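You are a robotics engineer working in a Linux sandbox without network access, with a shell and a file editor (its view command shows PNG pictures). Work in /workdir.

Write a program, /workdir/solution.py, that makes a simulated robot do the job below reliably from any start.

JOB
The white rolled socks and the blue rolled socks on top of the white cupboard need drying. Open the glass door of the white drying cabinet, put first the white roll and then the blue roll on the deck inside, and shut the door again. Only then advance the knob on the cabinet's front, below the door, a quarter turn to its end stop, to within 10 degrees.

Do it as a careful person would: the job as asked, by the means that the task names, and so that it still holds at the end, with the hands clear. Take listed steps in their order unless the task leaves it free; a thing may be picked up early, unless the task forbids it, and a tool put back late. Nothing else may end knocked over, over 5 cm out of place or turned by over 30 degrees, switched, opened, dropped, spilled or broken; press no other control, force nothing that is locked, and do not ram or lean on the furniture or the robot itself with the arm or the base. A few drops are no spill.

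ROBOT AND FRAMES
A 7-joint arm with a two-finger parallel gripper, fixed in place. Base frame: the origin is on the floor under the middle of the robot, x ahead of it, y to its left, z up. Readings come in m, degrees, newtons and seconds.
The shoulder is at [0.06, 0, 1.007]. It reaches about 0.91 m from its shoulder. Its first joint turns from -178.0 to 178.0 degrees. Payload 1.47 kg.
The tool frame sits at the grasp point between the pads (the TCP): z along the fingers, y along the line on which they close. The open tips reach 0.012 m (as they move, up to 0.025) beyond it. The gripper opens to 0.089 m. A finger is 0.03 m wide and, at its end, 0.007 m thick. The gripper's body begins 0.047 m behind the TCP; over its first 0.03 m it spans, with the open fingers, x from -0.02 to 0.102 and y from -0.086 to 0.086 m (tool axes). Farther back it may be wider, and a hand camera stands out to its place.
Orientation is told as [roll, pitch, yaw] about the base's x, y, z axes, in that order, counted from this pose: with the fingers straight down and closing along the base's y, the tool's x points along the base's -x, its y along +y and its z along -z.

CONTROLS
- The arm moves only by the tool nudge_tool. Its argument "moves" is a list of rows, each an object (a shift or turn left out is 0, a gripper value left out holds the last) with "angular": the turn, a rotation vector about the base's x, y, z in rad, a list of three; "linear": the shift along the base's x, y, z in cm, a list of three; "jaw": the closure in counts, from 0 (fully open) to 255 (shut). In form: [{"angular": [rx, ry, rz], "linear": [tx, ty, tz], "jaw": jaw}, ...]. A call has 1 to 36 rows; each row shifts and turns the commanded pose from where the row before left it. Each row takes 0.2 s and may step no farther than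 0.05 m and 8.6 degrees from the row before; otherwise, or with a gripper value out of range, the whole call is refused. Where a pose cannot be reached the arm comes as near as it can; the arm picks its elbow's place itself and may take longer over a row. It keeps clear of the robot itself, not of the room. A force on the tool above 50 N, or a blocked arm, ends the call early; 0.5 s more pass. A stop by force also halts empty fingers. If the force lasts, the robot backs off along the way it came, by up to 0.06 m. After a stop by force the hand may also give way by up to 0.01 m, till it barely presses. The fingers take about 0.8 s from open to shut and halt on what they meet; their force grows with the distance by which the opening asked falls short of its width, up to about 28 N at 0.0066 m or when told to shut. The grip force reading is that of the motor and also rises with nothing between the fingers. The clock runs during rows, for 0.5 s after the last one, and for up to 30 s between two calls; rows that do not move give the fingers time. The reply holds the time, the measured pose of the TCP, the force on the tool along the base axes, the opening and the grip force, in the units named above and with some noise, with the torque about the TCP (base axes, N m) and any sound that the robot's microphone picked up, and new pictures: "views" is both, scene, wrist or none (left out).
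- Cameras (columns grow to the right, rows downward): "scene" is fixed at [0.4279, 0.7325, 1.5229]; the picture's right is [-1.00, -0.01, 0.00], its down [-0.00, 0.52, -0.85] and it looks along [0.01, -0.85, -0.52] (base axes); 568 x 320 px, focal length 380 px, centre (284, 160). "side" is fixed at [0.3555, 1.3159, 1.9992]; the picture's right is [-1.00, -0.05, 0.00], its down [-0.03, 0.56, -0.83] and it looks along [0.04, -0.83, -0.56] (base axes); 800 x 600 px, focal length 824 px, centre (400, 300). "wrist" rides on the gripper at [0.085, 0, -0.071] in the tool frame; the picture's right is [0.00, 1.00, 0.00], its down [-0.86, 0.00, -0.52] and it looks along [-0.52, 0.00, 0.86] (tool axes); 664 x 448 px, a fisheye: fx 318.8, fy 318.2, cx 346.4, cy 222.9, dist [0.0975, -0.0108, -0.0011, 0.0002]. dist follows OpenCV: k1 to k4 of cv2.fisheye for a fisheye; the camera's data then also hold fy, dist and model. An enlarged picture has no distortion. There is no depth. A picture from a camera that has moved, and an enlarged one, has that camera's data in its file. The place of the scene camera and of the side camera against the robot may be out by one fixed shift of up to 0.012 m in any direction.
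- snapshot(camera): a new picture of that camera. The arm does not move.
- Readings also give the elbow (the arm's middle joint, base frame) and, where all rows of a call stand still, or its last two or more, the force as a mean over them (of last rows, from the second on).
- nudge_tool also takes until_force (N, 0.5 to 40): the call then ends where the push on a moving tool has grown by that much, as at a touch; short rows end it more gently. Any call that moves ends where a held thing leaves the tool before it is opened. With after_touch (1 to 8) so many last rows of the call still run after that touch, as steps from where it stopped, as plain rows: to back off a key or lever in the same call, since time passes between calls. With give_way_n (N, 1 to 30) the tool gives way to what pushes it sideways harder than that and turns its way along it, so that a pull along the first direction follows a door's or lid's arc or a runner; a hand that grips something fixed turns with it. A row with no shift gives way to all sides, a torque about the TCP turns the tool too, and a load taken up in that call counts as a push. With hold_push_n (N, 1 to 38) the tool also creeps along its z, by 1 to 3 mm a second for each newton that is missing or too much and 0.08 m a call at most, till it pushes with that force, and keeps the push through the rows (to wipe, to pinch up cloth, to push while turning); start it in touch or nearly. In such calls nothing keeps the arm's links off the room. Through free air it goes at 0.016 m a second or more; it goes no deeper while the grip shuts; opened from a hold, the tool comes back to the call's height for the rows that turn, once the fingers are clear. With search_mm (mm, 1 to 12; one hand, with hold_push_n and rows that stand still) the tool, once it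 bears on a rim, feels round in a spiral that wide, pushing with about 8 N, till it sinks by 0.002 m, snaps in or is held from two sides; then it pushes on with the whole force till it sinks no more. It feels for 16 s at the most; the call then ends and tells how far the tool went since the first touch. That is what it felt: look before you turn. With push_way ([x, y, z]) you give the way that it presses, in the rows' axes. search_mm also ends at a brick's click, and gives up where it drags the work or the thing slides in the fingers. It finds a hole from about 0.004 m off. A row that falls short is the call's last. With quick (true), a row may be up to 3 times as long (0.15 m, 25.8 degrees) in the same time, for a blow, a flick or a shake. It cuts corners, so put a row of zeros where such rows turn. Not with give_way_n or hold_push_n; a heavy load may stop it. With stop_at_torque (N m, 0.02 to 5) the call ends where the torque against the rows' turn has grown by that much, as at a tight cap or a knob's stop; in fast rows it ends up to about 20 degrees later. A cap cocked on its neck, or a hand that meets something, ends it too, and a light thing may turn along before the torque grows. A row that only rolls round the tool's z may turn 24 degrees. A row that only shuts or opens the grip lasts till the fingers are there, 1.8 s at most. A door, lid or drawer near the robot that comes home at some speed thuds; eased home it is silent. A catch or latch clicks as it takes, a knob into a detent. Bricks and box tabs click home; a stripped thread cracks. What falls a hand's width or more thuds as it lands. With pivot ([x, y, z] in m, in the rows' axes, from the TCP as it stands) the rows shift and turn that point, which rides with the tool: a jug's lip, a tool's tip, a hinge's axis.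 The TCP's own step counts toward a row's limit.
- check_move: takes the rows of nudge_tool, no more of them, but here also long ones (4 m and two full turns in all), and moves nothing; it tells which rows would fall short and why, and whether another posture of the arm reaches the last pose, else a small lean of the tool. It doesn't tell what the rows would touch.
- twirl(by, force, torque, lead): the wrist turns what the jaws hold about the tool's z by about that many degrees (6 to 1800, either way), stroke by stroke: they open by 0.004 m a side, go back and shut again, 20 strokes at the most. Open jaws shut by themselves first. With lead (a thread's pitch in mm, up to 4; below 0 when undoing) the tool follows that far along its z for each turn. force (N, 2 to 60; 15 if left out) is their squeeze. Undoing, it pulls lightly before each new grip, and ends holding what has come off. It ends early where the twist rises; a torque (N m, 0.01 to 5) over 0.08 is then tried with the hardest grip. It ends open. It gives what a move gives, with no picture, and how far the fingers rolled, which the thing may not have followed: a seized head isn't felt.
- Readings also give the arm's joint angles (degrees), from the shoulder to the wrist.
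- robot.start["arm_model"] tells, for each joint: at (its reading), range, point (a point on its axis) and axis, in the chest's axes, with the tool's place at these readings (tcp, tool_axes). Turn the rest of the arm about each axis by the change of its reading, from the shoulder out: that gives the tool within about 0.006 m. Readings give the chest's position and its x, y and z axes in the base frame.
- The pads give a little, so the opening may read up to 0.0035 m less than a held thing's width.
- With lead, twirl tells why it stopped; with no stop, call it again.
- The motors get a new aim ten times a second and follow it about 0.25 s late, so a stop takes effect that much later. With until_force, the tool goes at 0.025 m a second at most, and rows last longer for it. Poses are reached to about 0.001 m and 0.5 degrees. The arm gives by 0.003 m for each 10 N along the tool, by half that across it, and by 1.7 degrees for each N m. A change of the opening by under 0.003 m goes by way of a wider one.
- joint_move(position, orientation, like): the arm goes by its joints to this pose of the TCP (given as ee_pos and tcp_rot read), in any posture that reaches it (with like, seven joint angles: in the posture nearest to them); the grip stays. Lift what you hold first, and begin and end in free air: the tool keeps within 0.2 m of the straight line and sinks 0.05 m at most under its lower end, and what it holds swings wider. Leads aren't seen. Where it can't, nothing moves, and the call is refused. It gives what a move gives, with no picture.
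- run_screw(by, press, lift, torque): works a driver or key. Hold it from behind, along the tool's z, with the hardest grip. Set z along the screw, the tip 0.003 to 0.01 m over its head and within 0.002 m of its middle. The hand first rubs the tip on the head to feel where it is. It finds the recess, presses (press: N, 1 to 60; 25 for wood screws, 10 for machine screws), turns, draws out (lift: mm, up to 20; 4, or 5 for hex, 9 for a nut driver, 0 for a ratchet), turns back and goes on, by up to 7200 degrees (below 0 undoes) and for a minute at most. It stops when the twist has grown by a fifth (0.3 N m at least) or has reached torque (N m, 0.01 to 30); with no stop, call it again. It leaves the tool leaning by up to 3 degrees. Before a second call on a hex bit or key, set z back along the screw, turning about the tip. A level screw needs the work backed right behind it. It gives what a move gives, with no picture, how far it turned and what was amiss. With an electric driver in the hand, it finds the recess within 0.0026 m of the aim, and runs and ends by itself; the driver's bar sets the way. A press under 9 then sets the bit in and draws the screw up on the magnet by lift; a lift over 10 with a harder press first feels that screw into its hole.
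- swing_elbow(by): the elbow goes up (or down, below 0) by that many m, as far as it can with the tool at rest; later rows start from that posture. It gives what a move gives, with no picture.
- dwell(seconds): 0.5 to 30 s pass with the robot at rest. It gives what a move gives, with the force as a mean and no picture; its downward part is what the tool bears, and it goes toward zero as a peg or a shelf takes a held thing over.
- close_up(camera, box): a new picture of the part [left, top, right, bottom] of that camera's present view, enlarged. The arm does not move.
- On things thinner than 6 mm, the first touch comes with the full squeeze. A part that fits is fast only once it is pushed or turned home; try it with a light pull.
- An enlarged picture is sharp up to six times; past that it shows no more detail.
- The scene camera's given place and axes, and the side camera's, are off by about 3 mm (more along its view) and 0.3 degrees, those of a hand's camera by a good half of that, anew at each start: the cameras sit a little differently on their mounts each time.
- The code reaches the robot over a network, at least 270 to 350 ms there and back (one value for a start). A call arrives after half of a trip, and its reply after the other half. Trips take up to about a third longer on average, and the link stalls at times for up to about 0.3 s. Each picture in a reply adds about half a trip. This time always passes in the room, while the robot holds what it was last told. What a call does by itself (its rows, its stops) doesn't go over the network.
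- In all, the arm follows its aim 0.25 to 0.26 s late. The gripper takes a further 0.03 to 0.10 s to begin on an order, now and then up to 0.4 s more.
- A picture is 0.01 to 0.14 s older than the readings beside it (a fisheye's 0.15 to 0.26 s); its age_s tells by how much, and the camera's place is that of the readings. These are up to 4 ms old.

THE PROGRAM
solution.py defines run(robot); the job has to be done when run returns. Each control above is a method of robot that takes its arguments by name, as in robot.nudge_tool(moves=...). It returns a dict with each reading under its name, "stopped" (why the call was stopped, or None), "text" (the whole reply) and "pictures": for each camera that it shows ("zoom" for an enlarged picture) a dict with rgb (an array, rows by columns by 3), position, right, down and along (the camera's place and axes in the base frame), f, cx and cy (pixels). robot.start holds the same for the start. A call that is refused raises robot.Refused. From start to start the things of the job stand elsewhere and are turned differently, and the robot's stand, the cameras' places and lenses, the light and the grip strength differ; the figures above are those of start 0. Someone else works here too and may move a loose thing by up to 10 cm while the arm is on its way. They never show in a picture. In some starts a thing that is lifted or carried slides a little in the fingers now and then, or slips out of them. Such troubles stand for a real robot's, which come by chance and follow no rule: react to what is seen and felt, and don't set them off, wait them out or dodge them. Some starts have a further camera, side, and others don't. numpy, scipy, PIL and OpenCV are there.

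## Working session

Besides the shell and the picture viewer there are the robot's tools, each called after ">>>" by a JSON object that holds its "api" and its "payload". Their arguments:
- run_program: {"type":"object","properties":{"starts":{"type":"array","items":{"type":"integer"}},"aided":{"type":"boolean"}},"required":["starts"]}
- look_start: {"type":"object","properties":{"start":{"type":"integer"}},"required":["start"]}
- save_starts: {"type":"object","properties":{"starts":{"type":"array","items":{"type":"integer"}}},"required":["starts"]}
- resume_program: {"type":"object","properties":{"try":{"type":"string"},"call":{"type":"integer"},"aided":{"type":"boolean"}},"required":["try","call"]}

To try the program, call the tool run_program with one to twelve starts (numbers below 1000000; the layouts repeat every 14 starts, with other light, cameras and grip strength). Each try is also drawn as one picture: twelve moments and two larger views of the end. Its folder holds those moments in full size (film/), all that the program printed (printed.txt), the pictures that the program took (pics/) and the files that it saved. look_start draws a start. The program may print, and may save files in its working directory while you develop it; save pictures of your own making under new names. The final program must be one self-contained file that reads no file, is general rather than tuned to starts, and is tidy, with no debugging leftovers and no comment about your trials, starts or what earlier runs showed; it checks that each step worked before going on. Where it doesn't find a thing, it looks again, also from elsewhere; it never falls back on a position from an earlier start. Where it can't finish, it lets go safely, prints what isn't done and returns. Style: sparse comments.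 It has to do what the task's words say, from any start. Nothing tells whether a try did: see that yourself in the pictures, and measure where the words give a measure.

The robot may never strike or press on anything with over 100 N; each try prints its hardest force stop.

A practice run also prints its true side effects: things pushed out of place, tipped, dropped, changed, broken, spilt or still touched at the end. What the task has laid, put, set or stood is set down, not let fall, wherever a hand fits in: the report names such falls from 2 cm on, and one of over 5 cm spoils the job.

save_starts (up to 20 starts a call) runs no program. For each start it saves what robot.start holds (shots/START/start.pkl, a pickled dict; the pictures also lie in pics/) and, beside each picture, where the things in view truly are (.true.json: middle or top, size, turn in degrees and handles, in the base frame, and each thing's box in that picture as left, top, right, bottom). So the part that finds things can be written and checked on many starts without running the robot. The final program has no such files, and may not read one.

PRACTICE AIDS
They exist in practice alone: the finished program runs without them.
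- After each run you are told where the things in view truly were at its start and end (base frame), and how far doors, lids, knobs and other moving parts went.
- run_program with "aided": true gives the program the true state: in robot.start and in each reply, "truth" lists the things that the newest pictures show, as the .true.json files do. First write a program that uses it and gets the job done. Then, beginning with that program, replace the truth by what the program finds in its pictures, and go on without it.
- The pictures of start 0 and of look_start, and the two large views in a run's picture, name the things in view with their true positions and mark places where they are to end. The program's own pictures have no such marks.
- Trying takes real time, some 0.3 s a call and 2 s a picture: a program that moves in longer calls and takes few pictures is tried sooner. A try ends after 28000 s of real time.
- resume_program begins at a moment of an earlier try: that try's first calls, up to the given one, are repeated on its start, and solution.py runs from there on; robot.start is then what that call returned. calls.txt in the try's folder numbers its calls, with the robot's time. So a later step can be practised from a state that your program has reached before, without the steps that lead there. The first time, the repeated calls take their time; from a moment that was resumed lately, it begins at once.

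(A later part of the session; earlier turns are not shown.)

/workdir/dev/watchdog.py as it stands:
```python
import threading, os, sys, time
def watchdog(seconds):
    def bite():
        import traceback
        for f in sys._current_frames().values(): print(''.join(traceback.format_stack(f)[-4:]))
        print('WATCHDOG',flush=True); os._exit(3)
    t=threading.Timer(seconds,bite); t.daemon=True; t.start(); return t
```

```bash
cd /workdir && ls && ls src dev runs | head -120 && cat build.sh && cat src/p0_head.py src/p1_arm.py
```

```text
build.sh
dev
m_scene0.png
m_scene1.png
m_side0.png
m_side1.png
m_wrist0.png
m_wrist1.png
pics
runs
shots
solution.py
src
start0
t.png
tab.py
truth.py
dev:
avg1.py
cam0.py
carve.py
carve2.py
coarse1.py
data.py
door1.py
fine1.py
kin0.py
lib.py
mont.py
ov1.py
ov2.py
overlay.py
route1.py
seq1.py
shape1.py
static1.py
t_data1.py
t_phys1.py
tex1.py
watchdog.py
why.py

runs:
003_start0
004_start0
005_start0
006_start8
007_start0
007_start1
007_start10
007_start11
007_start12
007_start2
007_start3
007_start4
007_start5
007_start6
007_start7
007_start9

src:
p0_head.py
p1_arm.py
p2_plan.py
p3_steps.py
p4_robot.py
p5_sight.py
#!/bin/bash
cd /workdir; cat src/p*.py > solution.py
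if [ -n "$1" ]; then cat dev/watchdog.py >> solution.py; for f in "$@"; do cat dev/$f >> solution.py; done; fi
python -m py_compile solution.py && rm -rf __pycache__
"""Dry two sock rolls: open the cabinet, lay them on its deck, shut it, turn the knob to DRY.

All planning is done in the cabinet's frame, which is found in the pictures: the origin is on the
floor under the door's hinge, x points into the cabinet, y to its left, z up.
"""
import copy
import itertools
import warnings

import cv2
import numpy as np
from scipy import ndimage
from scipy.optimize import minimize
from scipy.spatial.transform import Rotation

rad = np.radians
UP = np.array([0.0, 0.0, 1.0])

# The furniture's build, in the cabinet's frame.
TOP, DECK = 0.800, 0.864
HANDLE = np.array([-0.036, -0.315, 0.985])
KNOB = np.array([0.0, -0.243, 0.829])
KNOB_DEPTH, KNOB_WIDTH = 0.017, 0.030
ROLL_HALF, ROLL_RADIUS = 0.0425, 0.0295
OPEN = 0.0886


class Stuck(Exception):
    """A step cannot be done."""


def unit(v):
    v = np.asarray(v, float)
    return v / (np.linalg.norm(v, axis=-1, keepdims=True) + 1e-12)


def turn(axis, angle):
    """Rotation matrices about an axis; both may be arrays."""
    vector = np.asarray(axis, float) * np.asarray(angle, float)[..., None]
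    return Rotation.from_rotvec(vector.reshape(-1, 3)).as_matrix().reshape(vector.shape + (3,))


def apply(R, v):
    return (R @ np.asarray(v, float)[..., None])[..., 0]


def heading(angle):
    angle = np.asarray(angle, float)
    return np.stack([np.cos(angle), np.sin(angle), np.zeros_like(angle)], -1)


def aim(azimuth, down, roll=0.0):
    """Tool axes that point along an azimuth and down by an angle, with the camera on top."""
    level = np.array([[0.0, 0, 1], [0, -1, 0], [1, 0, 0]])
    return turn(UP, azimuth) @ turn([0, 1, 0], down) @ level @ turn(UP, roll)


def wrap(angle, period=2 * np.pi):
    return (angle + period / 2) % period - period / 2


# ---------------------------------------------------------------- the arm and the room

JOINT_OFFSETS = np.array([[0, 0, 0], [0, 0, 0], [0, 0, .293], [.0525, 0, 0], [-.0775, 0, .3425],
                          [0, 0, 0], [-.076, 0, .097]])
FLANGE_TO_TCP = 0.150
Q_LOW = rad([-165, -105, -165, 20, -165, -88, -165])
Q_HIGH = rad([165, 108, 165, 163, 165, 145, 165])
LINK_BALLS = np.array([  # link, centre in its frame, radius
    (0, 0, 0, -.21, .055), (0, 0, 0, -.14, .052), (0, 0, 0, -.07, .052), (0, 0, 0, 0, .06),
    (1, 0, .085, 0, .052), (1, 0, .085, .058, .052), (1, 0, .082, .113, .052),
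    (1, 0, .035, .113, .05), (1, 0, 0, .118, .05), (1, 0, 0, .173, .047),
    (2, 0, 0, -.07, .046), (2, .012, .02, -.025, .048), (2, .052, .035, 0, .047),
    (2, .052, -.01, 0, .045),
    (3, 0, -.05, 0, .045), (3, 0, -.09, 0, .043), (3, -.038, -.092, .04, .044),
    (3, -.077, -.085, .085, .047), (3, -.077, -.04, .085, .047), (3, -.077, 0, .085, .048),
    (3, -.077, 0, .13, .046), (3, -.077, 0, .175, .046),
    (4, 0, -.025, -.138, .042), (4, 0, -.06, -.098, .04), (4, 0, -.068, -.048, .04),
    (4, 0, -.06, 0, .043),
    (5, 0, -.02, 0, .043), (5, 0, .018, 0, .044), (5, -.035, 0, .007, .05),
    (5, -.076, 0, -.005, .048), (5, -.076, 0, .037, .044), (5, -.076, 0, .077, .042)])
BALL_LINK = LINK_BALLS[:, 0].astype(int)


def finger_swing(width):
    return np.arcsin((0.0355 - (OPEN - width) / 2) / 0.055)


def tip_reach(width):
    """How far the finger tips stand beyond the TCP at an opening."""
    return 0.055 * np.cos(finger_swing(width)) - 0.030


def hand_balls(width):
    """Rows of centre (tool frame), radius and the gap that the ball has to keep."""
    tip, pad, knuckle = tip_reach(width), width / 2, finger_swing(width) + rad(24)
    balls = [(.092, 0, -.082, .022, .008), (.062, 0, -.108, .012, .008),
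             (0, -.042, -.162, .014, .006)]
    for s in (-1, 1):
        balls += [(0, s * .018, -.13, .036, .006), (0, s * .018, -.105, .036, .006),
                  (0, s * .022, -.076, .03, .005), (-.041, s * .008, -.078, .016, .004),
                  (-.041, s * .008, -.112, .016, .004),
                  (0, s * (pad + .018), tip - .058, .011, .003),
                  (0, s * (.035 + .048 * np.sin(knuckle)), .048 * np.cos(knuckle) - .091, .009, .003)]
        for t in (-1, 1):
            balls += [(t * .0115, s * (pad + .0035), tip - .0035, .004, .002),
                      (t * .009, s * (pad + .006), tip - .022, .007, .002),
                      (t * .008, s * (pad + .007), tip - .04, .008, .002),
                      (t * .011, s * .034, -.058, .012, .004)]
    return np.array(balls)


def block(x, y, z):
    """An obstacle: centre, half sizes, turn and rounding."""
    spans = np.array([x, y, z], float)
    return [*spans.mean(1), *(np.ptp(spans, axis=1) / 2), 0.0, 0.0]


def post(x, y, radius, z):
    return [x, y, np.mean(z), 0, 0, np.ptp(z) / 2, 0.0, radius]


FURNITURE = [
    block((-.046, .42), (-.372, .732), (0, TOP)),           # cupboard
    block((-2, 2), (-2, 2), (0, .735)),                     # all that is below the robot's foot
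    block((-2, 2), (-1, -.396), (0, 3)), block((.425, 1), (-2, 2), (0, 3)),  # walls
    block((0, .376), (-.34, 0), (TOP, DECK)), block((.018, .376), (-.34, 0), (1.08, 1.103)),
    block((.018, .376), (-.021, 0), (TOP, 1.1)), block((.018, .376), (-.34, -.319), (TOP, 1.1)),
    block((.34, .376), (-.34, 0), (TOP, 1.1)),
    block((-.015, .2), (.425, .73), (TOP, .84)),            # the shoe care things
    post(.29, .385, .115, (TOP, .91)), block((.22, .42), (.5, .73), (TOP, .97))]
KNOB_BLOCK = block((-KNOB_DEPTH, 0), (-.258, -.228), (.814, .844))
DOOR_BLOCKS = np.array([
    block((0, .02), (-.338, 0), (.865, 1.102)), block((-.041, -.031), (-.32, -.31), (.92, 1.05)),
    block((-.041, 0), (-.32, -.31), (.92, .93)), block((-.041, 0), (-.32, -.31), (1.04, 1.05))],
    np.float32)


def roll_block(centre, yaw):
    return [*centre, ROLL_HALF, .032, ROLL_RADIUS, yaw, 0.0]


def gap_to(points, blocks):
    """Distance from each point to the nearest of the blocks."""
    x, y, z = np.ascontiguousarray(np.moveaxis(points, -1, 0))
    nearest = np.full(x.shape, 9, np.float32)
    for cx, cy, cz, hx, hy, hz, yaw, rounding in np.asarray(blocks, np.float32):
        dx, dy = x - cx, y - cy
        if yaw:
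            dx, dy = np.cos(yaw) * dx + np.sin(yaw) * dy, np.cos(yaw) * dy - np.sin(yaw) * dx
        flat = np.maximum(abs(dx) - hx, 0) ** 2 + np.maximum(abs(dy) - hy, 0) ** 2
        if rounding:
            flat = np.maximum(np.sqrt(flat) - rounding, 0) ** 2
        np.minimum(nearest, flat + np.maximum(abs(z - cz) - hz, 0) ** 2, out=nearest)
    return np.sqrt(nearest)


class Model:
    """The arm in the room. Its methods take whole batches of postures."""

    def __init__(self, shoulder_in_base):
        self.shoulder_in_base = np.asarray(shoulder_in_base, float)
        self.door = 0.0
        self.width = OPEN
        self.rolls = {}
        self.load = None
        self.knob_in_the_way = True
        self.place(np.zeros(3), 0.0)

    def but(self, **changes):
        other = copy.copy(self)
        vars(other).update(changes)
        return other

    def without(self, name):
        return self.but(rolls={k: v for k, v in self.rolls.items() if k != name})

    def place(self, origin, yaw):
        """Set where the cabinet's frame lies in the base frame."""
        self.origin, self.yaw, self.axes = np.array(origin, float), float(yaw), turn(UP, yaw)
        self.shoulder = self.from_base(self.shoulder_in_base)
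        mast, head = self.from_base([[-.105, .165, 0], [-.055, .15, 0]])
        self.mast = [post(*mast[:2], .035, (0, 1.6)), post(*head[:2], .08, (1.43, 1.63))]

    def from_base(self, p):
        return (np.asarray(p, float) - self.origin) @ self.axes

    def to_base(self, p):
        return np.asarray(p, float) @ self.axes.T + self.origin

    def links(self, Q):
        """Axes and origins of the seven links."""
        n = len(Q)
        cos, sin = np.cos(Q)[..., None], np.sin(Q)[..., None]
        R, P = np.empty((n, 7, 3, 3)), np.empty((n, 7, 3))
        x, y, z = (np.broadcast_to(a, (n, 3)) for a in self.axes)
        p = self.shoulder
        for j, (ox, _, oz) in enumerate(JOINT_OFFSETS):
            p = p + ox * x + oz * z
            c, s = cos[:, j], sin[:, j]
            if j % 2:
                x, z = c * x - s * z, s * x + c * z
            else:
                x, y = c * x + s * y, c * y - s * x
            R[:, j, :, 0], R[:, j, :, 1], R[:, j, :, 2], P[:, j] = x, y, z, p
        return R, P

    @staticmethod
    def tool_of(R, P):
        return P[:, 6] + FLANGE_TO_TCP * R[:, 6, :, 2], R[:, 6] * [-1, -1, 1]

    def tool(self, Q):
        Q = np.asarray(Q, float)
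        p, R = self.tool_of(*self.links(Q.reshape(-1, 7)))
        return p.reshape(Q.shape[:-1] + (3,)), R.reshape(Q.shape[:-1] + (3, 3))

    def solve(self, Q, p, R, rounds):
        """Least joint motion to the poses, as the arm itself makes it; also what is left over."""
        for k in range(rounds + 1):
            axes, origins = self.links(Q)
            now_p, now_R = self.tool_of(axes, origins)
            error = np.concatenate([p - now_p, 0.15 * np.cross(now_R, R, axis=-2).sum(-1)], -1)
            if k == rounds:
                flipped = (now_R * R).sum((-1, -2)) < 1
                return Q, np.linalg.norm(error, axis=-1) + flipped
            spin = axes[:, range(7), :, [2, 1, 2, 1, 2, 1, 2]].swapaxes(0, 1)
            J = np.concatenate([np.cross(spin, now_p[:, None] - origins), 0.3 * spin], -1)
            JJ = J.swapaxes(1, 2) @ J + 5e-5 * np.eye(6)
            step = apply(J, np.linalg.solve(JJ, error[..., None])[..., 0])
            step *= np.minimum(1, 0.3 / (abs(step).max(-1, keepdims=True) + 1e-9))
            Q = np.clip(Q + step, Q_LOW, Q_HIGH)

    def track(self, Q, P, R):
        """Postures along paths of poses, and by how much each path is not followed smoothly."""
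        out, fault = [], np.zeros(len(Q))
        for t in range(P.shape[1]):
            before = Q
            Q, miss = self.solve(Q, P[:, t], R[:, t], 3)
            fault = np.maximum.reduce([fault, miss - 0.001, 0.05 * (abs(Q - before).max(-1) - rad(20))])
            out.append(Q)
        out = np.stack(out, 1)
        return out, fault + 0.002 * ((out <= Q_LOW) | (out >= Q_HIGH)).any(2).sum(1)

    def clearance(self, Q, door=None):
        """The least room to spare of each posture, below zero where something is too near."""
        shape = Q.shape[:-1]
        Q = Q.reshape(-1, 7)
        door = np.broadcast_to(self.door if door is None else door, shape).reshape(-1)
        parts = [self._clearance(Q[i:i + 400], door[i:i + 400]) for i in range(0, len(Q), 400)]
        return np.concatenate(parts + [np.zeros(0)]).reshape(shape)

    def _clearance(self, Q, door):
        hand = hand_balls(self.width)
        if self.load is not None:
            centre, axis = self.load
            hand = np.r_[hand, [(*(centre + s * axis), ROLL_RADIUS, .002)
                                for s in (-.027, -.009, .009, .027)]]
        R, P = self.links(Q)
        tcp, tool = self.tool_of(R, P)
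        arm = P[:, BALL_LINK] + np.einsum('nbij,bj->nbi', R[:, BALL_LINK], LINK_BALLS[:, 1:4])
        balls = np.concatenate([arm, tcp[:, None] + hand[:, :3] @ tool.swapaxes(1, 2)], 1)
        balls = balls.astype(np.float32)
        radius = np.r_[LINK_BALLS[:, 4] + 0.012, hand[:, 3] + hand[:, 4]]
        link = np.r_[BALL_LINK, np.full(len(hand), 6)]

        blocks = FURNITURE + self.mast + [roll_block(*r) for r in self.rolls.values()]
        blocks += [KNOB_BLOCK] * self.knob_in_the_way
        moving = balls[:, link > 0]
        on_door = moving @ turn(UP, -door).astype(np.float32)
        gap = np.minimum(gap_to(moving, blocks), gap_to(on_door, DOOR_BLOCKS))
        least = (gap - radius[link > 0]).min(1)
        for far, near in ((link == 6, link <= 3), ((link == 4) | (link == 5), link <= 1)):
            a, b = balls[:, far], balls[:, near]
            squared = (a * a).sum(-1)[..., None] + (b * b).sum(-1)[:, None] - 2 * a @ b.swapaxes(1, 2)
            apart = np.sqrt(np.maximum(squared, 0)) - radius[far][:, None] - radius[near] - 0.005
            least = np.minimum(least, apart.min((1, 2)))
        return least
```

```bash
cd /workdir && cat src/p2_plan.py src/p3_steps.py
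```

```text
# ---------------------------------------------------------------- planning

RNG = np.random.default_rng(7)
CHOICES = 10


class Dice:
    """Hands out the free choices of a step, one for each row of a table of numbers from 0 to 1."""

    def __init__(self, table):
        self.n, self.columns = len(table), iter(table.T)

    def __call__(self, low=0.0, high=1.0):
        return low + (high - low) * next(self.columns)

    def degrees(self, low, high):
        return rad(self(low, high))


class Ways:
    """Ways to do one step: each a path of tool poses, with a cost and the door's angle on the way."""

    def __init__(self, P, R, cost, door=None, **facts):
        self.P = P
        self.R = np.broadcast_to(R if R.ndim == 4 else R[:, None], P.shape + (3,))
        self.cost, self.door, self.facts = cost, door, facts

    def __getitem__(self, which):
        return Ways(self.P[which], self.R[which], self.cost[which], self.door,
                    **{k: v[which] for k, v in self.facts.items()})


def line(a, b, n):
    """n points from just after a to b, for batches of points."""
    return a[:, None] + (b - a)[:, None] * (np.arange(1, n + 1) / n)[:, None]


def strain(Q):
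    """A small cost for postures that are twisted or near a joint's limit."""
    near_limit = np.maximum(0, rad(25) - np.minimum(Q - Q_LOW, Q_HIGH - Q))
    near_limit[..., 3] *= Q[..., 3] > rad(90)
    twist = Q[..., 2] ** 2 + 0.3 * Q[..., 4] ** 2 + 0.3 * Q[..., 6] ** 2
    return (0.001 * twist + 0.01 * near_limit.sum(-1)).max(-1)


def rate(model, ways, Q):
    """Score of each way when begun in its posture, and by how much it fails."""
    path, fault = model.track(Q, ways.P, ways.R)
    room = np.full(path.shape[:2], -0.05)
    room[fault < 0.02] = model.clearance(path[fault < 0.02], ways.door)
    jerk = abs(np.diff(path, axis=1, prepend=Q[:, None])).max((1, 2), initial=0)
    least = room.min(1, initial=9)
    score = (np.minimum(least, 0.012) + 0.4 * np.minimum(room, 0.04).mean(1)
             - strain(path) - 0.02 * jerk - ways.cost)
    return score, fault + np.maximum(-least, 0)


def merit(score, fault):
    return score - 3 * fault - 0.02 * (fault > 0)


def shake(table, by):
    return np.clip(table + RNG.normal(0, by, table.shape) * (RNG.random(table.shape) < 0.6), 0, 1)


def first_postures(model, p, R):
    way = model.to_base(p - 0.2 * R[..., 2]) - model.shoulder_in_base
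    Q = RNG.normal(rad([0, 10, 0, 95, 0, 45, 0]), rad([20, 25, 35, 25, 60, 45, 0]), (len(p), 7))
    Q[:, 0] += np.arctan2(way[:, 1], way[:, 0])
    rest = model.tool(Q)[1].swapaxes(1, 2) @ R
    Q[:, 6] = np.arctan2(rest[:, 1, 0] - rest[:, 0, 1], rest[:, 0, 0] + rest[:, 1, 1])
    return model.solve(np.clip(Q, Q_LOW, Q_HIGH), p, R, 16)[0]


def search(model, step, before=None, n=700, rounds=4):
    """Breed good choices for a step, each with a posture to begin it in; the best come first."""
    table = RNG.random((8 * n, CHOICES))
    table = table[np.isfinite(step(Dice(table)).cost)]
    if not len(table):
        return table, np.zeros((0, 7)), np.zeros(0)
    table = np.resize(table, (n, CHOICES))
    ways = step(Dice(table))
    Q = first_postures(model, ways.P[:, 0], ways.R[:, 0])
    for k in range(rounds):
        Q, _ = model.solve(Q, ways.P[:, 0], ways.R[:, 0], 6)
        score, fault = rate(model, ways, Q)
        fault += np.maximum(0.004 - (before or model).clearance(Q), 0)
        best = np.argsort(-merit(score, fault))[:50]
        if k == rounds - 1:
            best = best[(fault[best] == 0) & np.isfinite(score[best])]
            return table[best], Q[best], score[best]
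        parents = np.resize(best, n // 2)
        table = np.r_[table[best], shake(table[parents], 0.2 / (1 + k))]
        Q = np.r_[Q[best], Q[parents] + RNG.normal(0, rad(16) / (1 + k), (len(parents), 7))]
        ways = step(Dice(table))


def free_moves(model, A, B, least, n):
    """Whether straight joint moves keep this much room."""
    return model.clearance(line(*np.broadcast_arrays(A, B), n)).min(1, initial=9) > least


def stopovers(model, q, n, least):
    """This posture, and others that it leads to with the hand raised or drawn back."""
    p, R = model.tool(q)
    far = RNG.uniform(0.2, 1, (n, 1))
    shift = (RNG.uniform(0, .42, (n, 1)) * UP - RNG.uniform(0, .12, (n, 1)) * R[:, 2]
             + RNG.uniform(0, .15, (n, 1)) * unit(model.shoulder - p) + RNG.normal(0, .05, (n, 3)))
    tilt = turn(RNG.normal(0, .25, (n, 3)), far[:, 0])
    Q, _ = model.solve(np.tile(q, (n, 1)), p + far * shift, tilt @ R, 6)
    Q = Q[model.clearance(Q) > least]
    return np.r_[q[None], Q[free_moves(model, q[None], Q, least, 8)]]


def routes(model, q, goals, least):
    """Short routes to each goal, as four corners with straight joint moves between them."""
    early, found = stopovers(model, q, 120, least), []
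    for goal in goals:
        late = stopovers(model, goal, 40, least)
        corners = np.array([(q, a, b, goal) for a in early for b in late])
        length = np.linalg.norm(np.diff(corners, axis=1), axis=-1).sum(1)
        corners = corners[np.argsort(length * RNG.uniform(1, 1.6, len(length)))[:70]]
        room = model.clearance(line(corners[:, 1], corners[:, 2], 14)).min(1)
        found.append(np.resize(corners[np.argsort(-np.minimum(room, least), kind='stable')], (6, 4, 7)))
    return np.concatenate(found)


def route_poses(model, corners):
    """Tool poses, evenly spaced, along routes."""
    legs = abs(np.diff(corners, axis=1)).max(-1) + 1e-6
    marks = np.c_[np.zeros(len(legs)), np.cumsum(legs, 1)]
    n = int(marks[:, -1].max() / rad(4)) + 3
    Q = np.array([[np.interp(np.linspace(0, m[-1], n + 1)[1:], m, c[:, j]) for j in range(7)]
                  for m, c in zip(marks, corners)])
    return model.tool(Q.swapaxes(1, 2))


def rate_route(model, q, P, R):
    """Like rate, for routes from q; also the postures in which they end."""
    path, fault = model.track(np.tile(q, (len(P), 1)), P, R)
    room = model.clearance(path)
    needed = np.minimum(0.003, model.clearance(q[None]) - 0.002 + 0.001 * np.arange(P.shape[1]))
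    steps = np.diff(path, axis=1, prepend=np.tile(q, (len(P), 1, 1)))
    score = (0.3 * np.minimum(room.min(1), 0.025) + 0.3 * np.minimum(room, 0.04).mean(1)
             - 0.5 * strain(path) - 0.001 * np.linalg.norm(steps, axis=-1).sum(1)
             - 0.02 * abs(steps).max((1, 2)))
    return score, fault + np.maximum(needed - room, 0).max(1), path[:, -1]


def plan(model, q, step, during=None):
    """A route from q and the way to do the step at its end, with their score; None if there is none."""
    during = during or model
    table, goals, hoped = search(during, step, model)
    if not len(table):
        return None
    nearby = 0.003 * np.linalg.norm(goals - q, axis=1) + RNG.uniform(0, 0.004, len(goals))
    pick = np.argsort(nearby - hoped)[:10]
    corners = routes(model, q, goals[pick], min(0.012, model.clearance(q[None])[0] - 0.002))
    table = np.repeat(table[pick], len(corners) // len(pick), 0)
    for k in range(14):
        ways = step(Dice(table))
        corners[:, 3], miss = model.solve(corners[:, 3], ways.P[:, 0], ways.R[:, 0], 6)
        P, R = route_poses(model, corners)
        on_route, route_fault, ends = rate_route(model, q, P, R)
        score, fault = rate(during, ways, ends)
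        fault += route_fault + np.maximum(miss - 0.001, 0)
        order = np.argsort(-merit(score + on_route, fault))[:8]
        i = order[0]
        done = fault[i] == 0 and np.isfinite(score[i])
        if done and k >= 2 and score[i] > hoped[0] - 0.002 * k:
            break
        parents = np.resize(order, 40)
        noise = RNG.normal(0, 1, (40, 4, 7)) * RNG.uniform(0, 1, (40, 1, 1)) * rad([0, 12, 12, 6])[:, None]
        table = np.r_[table[order], shake(table[parents], 0.05)]
        corners = np.r_[corners[order], np.clip(corners[parents] + noise, Q_LOW, Q_HIGH)]
    return (score[i], P[i], R[i], ways[[i]]) if done else None


# ---------------------------------------------------------------- the ways to do each step

def looking(target, distance, azimuth, down):
    """Poses from which the hand camera sees the target above the finger tips."""
    def step(dice):
        around, over, away = dice(-1, 1), dice(-1, 1), dice(*distance)
        sight_azimuth = rad(np.mean(azimuth) + around * np.ptp(azimuth) / 2)
        sight_down = rad(np.mean(down) + over * np.ptp(down) / 2)
        R = aim(sight_azimuth, sight_down - rad(20))
        camera = target - away[:, None] * aim(sight_azimuth, sight_down)[..., 2]
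        cost = 0.004 * (around ** 2 + over ** 2) + 0.03 * away
        return Ways((camera - apply(R, [.085, 0, -.071]))[:, None], R, cost)
    return step


DOOR_WIDTH, DOOR_LEAD = 0.042, 4


def swinging(start, end):
    """Take the handle, swing it from one angle to the other and draw back.

    The hand rolls round the upright bar as it goes, so that the arm need not follow the door's turn.
    """
    swing = np.linspace(0, 1, int(abs(end - start) / rad(5)) + 2)
    swing = np.r_[[0] * DOOR_LEAD, swing, [1] * DOOR_LEAD]
    back = np.zeros(len(swing))
    back[:DOOR_LEAD] = back[:-DOOR_LEAD - 1:-1] = np.linspace(1, 0, DOOR_LEAD + 1)[:-1]
    angles = start + (end - start) * swing

    def step(dice):
        inner = dice.degrees(-40, 15)
        outer = np.minimum(inner + dice(-.1, .7) * abs(end - start), rad(40))
        lean = inner[:, None] + (outer - inner)[:, None] * (swing if end > start else 1 - swing)
        camera_under = (dice() < 0.5) & (min(start, end) > rad(30))
        steep = dice()
        down = rad(np.where(camera_under, 35 + 37 * steep, 5 + 50 * steep))
        R = aim(lean - angles, down[:, None], np.pi * camera_under[:, None])
        high = np.interp(down, rad([30, 60, 80]), [0, .028, .036])
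        P = (apply(turn(UP, -angles), HANDLE) + high[:, None, None] * UP
             - R[..., 2] * (0.007 + 0.06 * back)[:, None])
        return Ways(P, R, 0.003 * abs(outer - inner) + 0.002 * down, angles)
    return step


GRASP_LEAD = 5


def surface_gap(points, centre, axis):
    """Distance of points from a roll's surface."""
    offset = points - centre
    along = offset @ axis
    out = np.linalg.norm(offset - along[..., None] * axis, axis=-1)
    return np.hypot(np.maximum(abs(along) - ROLL_HALF, 0), np.maximum(out - ROLL_RADIUS, 0))


def grasping(model, centre, yaw, pitch, liked):
    """Grips across the roll, with the hand pitched along its axis: come in, grip, lift."""
    hand = hand_balls(model.width)
    stations = centre + np.linspace(-ROLL_HALF, ROLL_HALF, 35)[:, None] * heading(yaw)

    def step(dice):
        along = yaw + np.pi * (dice() > 0.5)
        skew, cant, down = dice.degrees(-25, 25), dice.degrees(-28, 28), dice.degrees(*pitch)
        short, high = dice(-.005, .042), dice(.002, .016)
        R = turn(heading(along), cant) @ aim(along + skew, down)
        p = centre - short[:, None] * heading(along) + high[:, None] * UP

        # The roll's axis has to run through the pads for a good stretch, and the open hand must miss it.
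        in_tool = (stations - p[:, None]) @ R
        on_pad = (abs(in_tool[..., 0]) < .012) & (abs(in_tool[..., 2]) < tip_reach(2 * ROLL_RADIUS) - .003)
        hold = on_pad.mean(1) * 2 * ROLL_HALF
        p += R[..., 1] * ((in_tool[..., 1] * on_pad).sum(1) / np.maximum(on_pad.sum(1), 1))[:, None]
        way = unit(R[..., 2] - (dice() * (down < rad(60)))[:, None] * UP)
        inward = line(p - 0.11 * way, p, GRASP_LEAD + 1)
        balls = inward[:, -3:, None] + (hand[:, :3] @ R.swapaxes(1, 2))[:, None]
        miss = (surface_gap(balls, centre, heading(yaw)) - hand[:, 3]).min((1, 2))
        palm = surface_gap(p - .047 * R[..., 2], centre, heading(yaw))
        reach = np.linalg.norm(p - model.shoulder, axis=1)
        good = (hold > .016) & (miss > .004) & (palm > .005) & (reach < 0.904)

        home = 0.4 * np.clip(reach - 0.8, 0, 0.1)[:, None] * unit((model.shoulder - p) * [1, 1, 0])
        P = np.concatenate([inward, line(p, p + 0.06 * UP + home, 4)], 1)
        cost = (0.05 * skew ** 2 + 0.08 * cant ** 2 + 0.5 * np.maximum(.03 - hold, 0)
                + 0.15 * abs(short - 0.012) + 0.8 * np.maximum(.009 - miss, 0)
                + 0.04 * abs(down - rad(liked)))
        return Ways(P, R, np.where(good, cost, np.inf), along=along)
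    return step


def carried(p, R, centre, along):
    """A gripped roll's centre and axis in the tool frame, once the pads have squared it up."""
    centre, axis = (centre - p) @ R, heading(along) @ R
    return centre * [1, 0, 1], unit(axis * [1, 0, 1])


def setting_poses(load, places, along, tilt, cant):
    """Tool poses that hold a roll just over places on a surface, with its far end tilted down."""
    centre, axis = load
    held = np.stack([axis, [0, -1, 0], np.cross(axis, [0, -1, 0])], 1)
    R = turn(UP, along) @ turn([0, 1, 0], tilt) @ turn([1, 0, 0], cant) @ held.T
    rise = ROLL_RADIUS * np.cos(tilt) + 0.048 * abs(np.sin(tilt)) + 0.008
    return places + rise[:, None] * UP - apply(R, centre), R


DECK_LEAD = 8


def stowing(load, first):
    """Carry a roll in through the doorway and lower it to just over the deck."""
    def step(dice):
        places = np.c_[dice(.085, .15), dice(-.26, -.185) if first else dice(-.27, -.08), np.full(dice.n, DECK)]
        along, tilt, cant = dice.degrees(-45, 20), dice.degrees(-15, 12), dice.degrees(-12, 12)
        p, R = setting_poses(load, places, along, tilt, cant)
        over = p + 0.012 * UP
        outside = over - heading(along * dice()) * (places[:, :1] + 0.03)
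        P = np.concatenate([outside[:, None], line(outside, over, DECK_LEAD - 1), p[:, None]], 1)
        P[..., 2] += dice(0, .04)[:, None] * np.linspace(1, 0, DECK_LEAD + 1) ** 2
        cost = (0.15 * tilt ** 2 + 0.15 * cant ** 2 + 0.005 * along ** 2 + 0.1 * abs(places[:, 0] - 0.105)
                + 0.15 * abs(places[:, 1] + (0.24 if first else 0.14)))
        return Ways(P, R, cost, centre=places + ROLL_RADIUS * UP, along=along)
    return step


KNOB_LEAD, KNOB_OPENING = 4, 0.040


def turning(sweep):
    """Take the knob between the finger tips, a little over its middle, and turn about its axis."""
    rows = int(sweep / rad(7)) + 2
    turned = np.r_[np.zeros(KNOB_LEAD), np.linspace(0, sweep, rows), np.full(KNOB_LEAD, sweep)]
    back = np.zeros(len(turned))
    back[:KNOB_LEAD] = back[:-KNOB_LEAD - 1:-1] = np.linspace(1, 0, KNOB_LEAD + 1)[:-1]

    def step(dice):
        down, lean, offset = dice.degrees(4, 24), dice.degrees(-8, 2), dice(.003, .008)
        R = aim(lean, down)
        corner = tip_reach(KNOB_WIDTH) * R[:, 0, 2] + 0.015 * abs(R[:, 0, 0]) + 0.022 * abs(R[:, 0, 1])
        p = np.c_[-0.0035 - corner, np.zeros(dice.n), offset]
        p[:, 1:] += R[:, 1:, 2] / R[:, :1, 2] * (p[:, :1] + 0.011)
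        spin = turn([1, 0, 0], (dice.degrees(-10, 10) - sweep / 2)[:, None] + turned)
        P = KNOB + apply(spin, p[:, None]) + back[:, None] * [-0.06, 0, 0.006]
        return Ways(P, spin @ R[:, None], 0.012 * down + 0.03 * abs(lean) + 0.2 * offset)
    return step
```

```bash
cd /workdir && cat src/p4_robot.py src/p5_sight.py
```

```text
# ---------------------------------------------------------------- moving the real arm

class Arm:
    """The real arm, moved by poses in the cabinet's frame."""

    def __init__(self, robot):
        self.robot = robot
        start = robot.start
        self.model = Model(np.add(start['chest position'], start['arm_model']['point'][0]))
        self.note(start)

    def note(self, reply):
        self.reply, self.q = reply, rad(reply['joint angles'])
        self.model.width = min(reply['gripper_width'], OPEN)
        return reply

    def pose(self):
        R = Rotation.from_euler('xyz', self.reply['tcp_rot'], degrees=True).as_matrix() * [-1, 1, -1]
        return self.model.from_base(self.reply['ee_pos']), self.model.axes.T @ R

    def force(self):
        return np.asarray(self.reply['force']) @ self.model.axes

    def rows(self, P, R, pace):
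        """The rows from here through the poses, and for each the pose that it heads for."""
        rows, goals = [], []
        here, axes = self.pose()
        for k, (p, r) in enumerate(zip(P, R)):
            shift = self.model.axes @ (p - here)
            spin = self.model.axes @ Rotation.from_matrix(r @ axes.T).as_rotvec()
            n = int(max(np.linalg.norm(shift), np.linalg.norm(spin) / 4) / pace) + 1
            rows += [{'linear': (100 * shift / n).tolist(), 'angular': (spin / n).tolist()}] * n
            goals += [k] * n
            here, axes = p, r
        return rows, goals

    def move(self, P, R, pace=0.02, **how):
        """Go through the poses; False if the arm was stopped on the way."""
        P = np.reshape(P, (-1, 3))
        rows, _ = self.rows(P, np.broadcast_to(R, P.shape + (3,)), pace)
        for i in range(0, len(rows), 36):
            if self.note(self.robot.nudge_tool(moves=rows[i:i + 36], **how))['stopped']:
                return False
        return True

    def jaws(self, width):
        """Ask for an opening, and tell the one that comes about."""
        jaw = int(round(np.interp(width, [0, .0189, .0539, .072, OPEN], [255, 200, 100, 50, 0])))
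        return self.note(self.robot.nudge_tool(moves=[{'jaw': jaw}]))['gripper_width']

    def follow(self, P, R):
        """Go along a route piece by piece for as long as the rest of it stays free."""
        while len(P):
            if rate_route(self.model, self.q, P[None], R[None])[1][0] > 0.002:
                return False
            _, goals = self.rows(P, R, 0.03)
            n = max(goals[36], 1) if len(goals) > 36 else len(P)
            if not self.move(P[:n], R[:n], 0.03):
                return False
            P, R = P[n:], R[n:]
        return True

    def travel(self, step, during=None):
        """Go to where the step can begin; the way to do it from there, or None."""
        for _ in range(5):
            found = plan(self.model, self.q, step, during)
            if found:
                _, P, R, way = found
                if self.follow(P, R) and rate(during or self.model, way, self.q[None])[1][0] < 0.002:
                    return way
        return None


# ---------------------------------------------------------------- pictures

def blur(image, sigma):
    return cv2.GaussianBlur(image, (0, 0), sigma)


class View:
    """A picture and its camera, in the base frame."""

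    def __init__(self, picture, hand=None):
        self.rgb = np.asarray(picture['rgb'], np.float32)
        self.light = np.log(self.rgb.mean(2) + 12)
        self.position = np.asarray(picture['position'], np.float32)
        self.axes = np.array([picture['right'], picture['down'], picture['along']], np.float32)
        self.centre = np.array([picture['cx'], picture['cy']], np.float32) - 0.5
        self.focus = np.array([picture['f'], picture.get('fy', picture['f'])], np.float32)
        self.fisheye = np.float32([*picture['dist'][::-1], 1]) if picture.get('model') == 'fisheye' else None
        clear = np.ones(self.light.shape, np.uint8)
        if self.fisheye is not None:
            rows, columns = np.indices(clear.shape)
            clear[np.hypot(columns - self.centre[0], rows - self.centre[1]) > 1.13 * self.focus[0]] = 0
        for part in hand if hand is not None else ():
            cv2.fillConvexPoly(clear, self.outline(part).round().astype(np.int32), 0)
        self.clear = clear > 0

    def project(self, points):
        d = (np.asarray(points, np.float32) - self.position) @ self.axes.T
        if self.fisheye is None:
            scale = 1 / np.maximum(d[..., 2], 0.005)
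        else:
            off = np.hypot(d[..., 0], d[..., 1]) + 1e-9
            angle = np.minimum(np.arctan2(off, d[..., 2]), 1.6)
            scale = angle * np.polyval(self.fisheye, angle * angle) / off
        return self.centre + self.focus * d[..., :2] * scale[..., None]

    def outline(self, points):
        return cv2.convexHull(self.project(points))[:, 0]

    def sample(self, image, points, outside=0.0):
        """Values of an image at a two-dimensional array of points."""
        return cv2.remap(image, self.project(points), None, cv2.INTER_LINEAR, borderValue=outside)

    def pixels_per_m(self, point):
        return self.focus[0] / np.linalg.norm(point - self.position)


def hand_parts(p, R, width):
    """Convex pieces that cover what the hand camera sees of the hand."""
    pad, tip = width / 2, tip_reach(width)
    parts = [list(itertools.product((-.02, .022), (-.06, .06), (-.056, -.08)))]
    for s in (-1, 1):
        finger = list(itertools.product((-.018, .018), (s * (pad - .003), s * (pad + .012)), (tip + .003, tip - .05)))
        knuckle = list(itertools.product((-.02, .02), (s * pad, s * (pad + .024)), (tip - .038, tip - .07)))
        root = list(itertools.product((-.02, .02), (s * .015, s * .075), (-.05, -.08)))
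        parts += [finger, knuckle + root]
    return [p + np.array(part) @ R.T for part in parts]


def edges(*rows):
    """Points on edges, the way to their dark side and the way that their face looks."""
    marks = [(p, dark, face) for a, b, n, dark, face in rows for p in np.linspace(a, b, n)]
    return np.array(marks, np.float32).swapaxes(0, 1)


FRONT, SIDE, DOWN, LEFT, RIGHT, IN = (-1, 0, 0), (0, 1, 0), (0, 0, -1), (0, 1, 0), (0, -1, 0), (1, 0, 0)
CABINET_EDGES = edges(
    ((0, -.025, .8645), (0, -.26, .8645), 8, DOWN, FRONT), ((0, -.025, .815), (0, -.2, .815), 6, UP, FRONT),
    ((0, -.03, .92), (0, -.03, 1.05), 4, RIGHT, FRONT), ((.005, -.287, .92), (.005, -.287, 1.05), 4, LEFT, FRONT),
    ((0, -.06, 1.073), (0, -.26, 1.073), 4, DOWN, FRONT), ((.012, -.06, .889), (.012, -.26, .889), 4, UP, FRONT),
    ((.12, 0, 1.067), (.275, 0, 1.067), 5, DOWN, SIDE), ((.12, 0, 1.004), (.275, 0, 1.004), 5, UP, SIDE),
    ((.098, 0, 1.02), (.098, 0, 1.05), 3, IN, SIDE), ((.297, 0, 1.02), (.297, 0, 1.05), 3, FRONT, SIDE),
    ((-.044, .05, TOP), (-.044, .6, TOP), 7, FRONT, UP), ((.416, .05, TOP), (.416, .25, TOP), 3, IN, UP),
    ((.376, 0, .9), (.376, 0, 1.08), 3, IN, SIDE), ((.376, -.03, 1.102), (.376, -.31, 1.102), 3, IN, UP),
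    ((.04, -.34, 1.102), (.34, -.34, 1.102), 3, RIGHT, UP))
PANEL_EDGES = edges(
    ((0, -.012, .8645), (0, -.33, .8645), 40, DOWN, FRONT), ((0, -.012, .815), (0, -.2, .815), 20, UP, FRONT),
    ((0, -.2835, .82), (0, -.2835, .854), 14, LEFT, FRONT), ((0, -.3275, .82), (0, -.3275, .854), 14, RIGHT, FRONT),
    ((0, -.288, .859), (0, -.323, .859), 8, UP, FRONT), ((0, -.03, .91), (0, -.03, 1.06), 24, RIGHT, FRONT))


def edge_score(view, marks, poses, span, most=0.6):
    """How well edges match the picture, for a batch of poses (x, y, z, yaw) of their frame."""
    image = np.where(view.clear, blur(view.light, 0.7), np.float32(np.nan))
    points, dark, face = marks

    def score(poses):
        poses = np.asarray(poses, np.float32)
        axes = turn(UP, -poses[:, 3]).astype(np.float32)
        at, across = points @ axes + poses[:, None, :3], np.float32(span) * dark @ axes
        contrast = view.sample(image, at - across, np.nan) - view.sample(image, at + across, np.nan)
        facing = ((face @ axes) * unit(view.position - at)).sum(-1)
        return (np.clip(np.nan_to_num(contrast), -most, most) * np.clip(5 * facing, 0, 1)).sum(1)
    return score if poses is None else np.concatenate([score(poses[i:i + 8000]) for i in range(0, len(poses), 8000)])


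def climb(score, start, steps, rounds=12):
    """Improve a guess by trying all steps round it, with smaller ones where none helps."""
    moves = np.array(list(itertools.product(*[(0, -s, s) if s else (0,) for s in steps])))
    best = np.array(start, float)
    for _ in range(rounds):
        values = score(best + moves)
        best = best + moves[values.argmax()]
        if not values.argmax():
            moves = moves / 2
    return best, values.max()


def cabinet_guesses(views, shoulder):
    """Poses of the cabinet's frame that fit the pictures, the best first, with their scores."""
    ahead, left, yaw = np.mgrid[.24:.96:.02, -.7:.3:.02, -np.pi:np.pi:rad(5)].reshape(3, -1)
    poses = np.c_[shoulder[:2] + ahead[:, None] * heading(yaw)[:, :2] + left[:, None] * heading(yaw + np.pi / 2)[:, :2],
                  np.zeros(len(yaw)), yaw]
    scores = sum(edge_score(v, CABINET_EDGES, poses, 0.02) for v in views)
    guesses = []
    for _ in range(12):
        pose = poses[scores.argmax()]
        scores[(np.linalg.norm(poses - pose, axis=1) < 0.1)] = -99
        for span in (0.016, 0.009):
            fits = [edge_score(v, CABINET_EDGES, None, span) for v in views]
            pose, value = climb(lambda p: sum(f(p) for f in fits), pose, (span / 2, span / 2, 0, 2 * span))
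        guesses.append((value, pose))
    return sorted(guesses, key=lambda g: -g[0])


def likeness(view, colour, place):
    """For each pixel, from -1 to 1, how much it looks like the roll; 0 where nothing is seen."""
    mm = view.pixels_per_m(place) / 1000
    smooth = blur(view.rgb, max(0.4 * mm, 0.6)) + 10
    blueness = (smooth[..., 2] - smooth[..., 0]) / (smooth[..., 2] + smooth[..., 0])
    if colour == 'blue':
        return np.clip((blueness - 0.27) / 0.12, -1, 1) * view.clear

    # White knit differs from white paint by its fine pattern, which runs two ways at once.
    fine = max(0.45 * mm, 0.6)
    detail = blur(view.light, fine) - blur(view.light, 2.2 * fine)
    gx, gy = (cv2.Sobel(detail, -1, *way) * fine / 8 for way in ((1, 0), (0, 1)))
    xx, xy, yy = (blur(product, max(1.2 * mm, 1.5)) for product in (gx * gx, gx * gy, gy * gy))
    knit = np.sqrt(np.maximum((xx + yy) / 2 - np.hypot((xx - yy) / 2, xy), 1e-10))
    grain = np.percentile(knit[view.clear], 30)
    tint = smooth / smooth.mean(2, keepdims=True)
    plain = np.linalg.norm(tint - np.median(tint[view.clear], 0), axis=2) < 0.2
    bright = view.light > np.median(view.light[view.clear]) - 1.3
    level = max(2.6 * grain, min(0.0022 * mm, 0.004))
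    return np.where(plain & bright, np.clip(2 * np.log(knit / level), -1, 1), -1).astype(np.float32) * view.clear


def roll_shape(length=ROLL_HALF, width=ROLL_RADIUS, height=ROLL_RADIUS):
    around = np.arange(20) * np.pi / 10
    return np.array([(x * length, k * width * np.cos(a), k * height * np.sin(a))
                     for x, k in ((-1, .85), (-.9, 1), (.9, 1), (1, .85)) for a in around])
```

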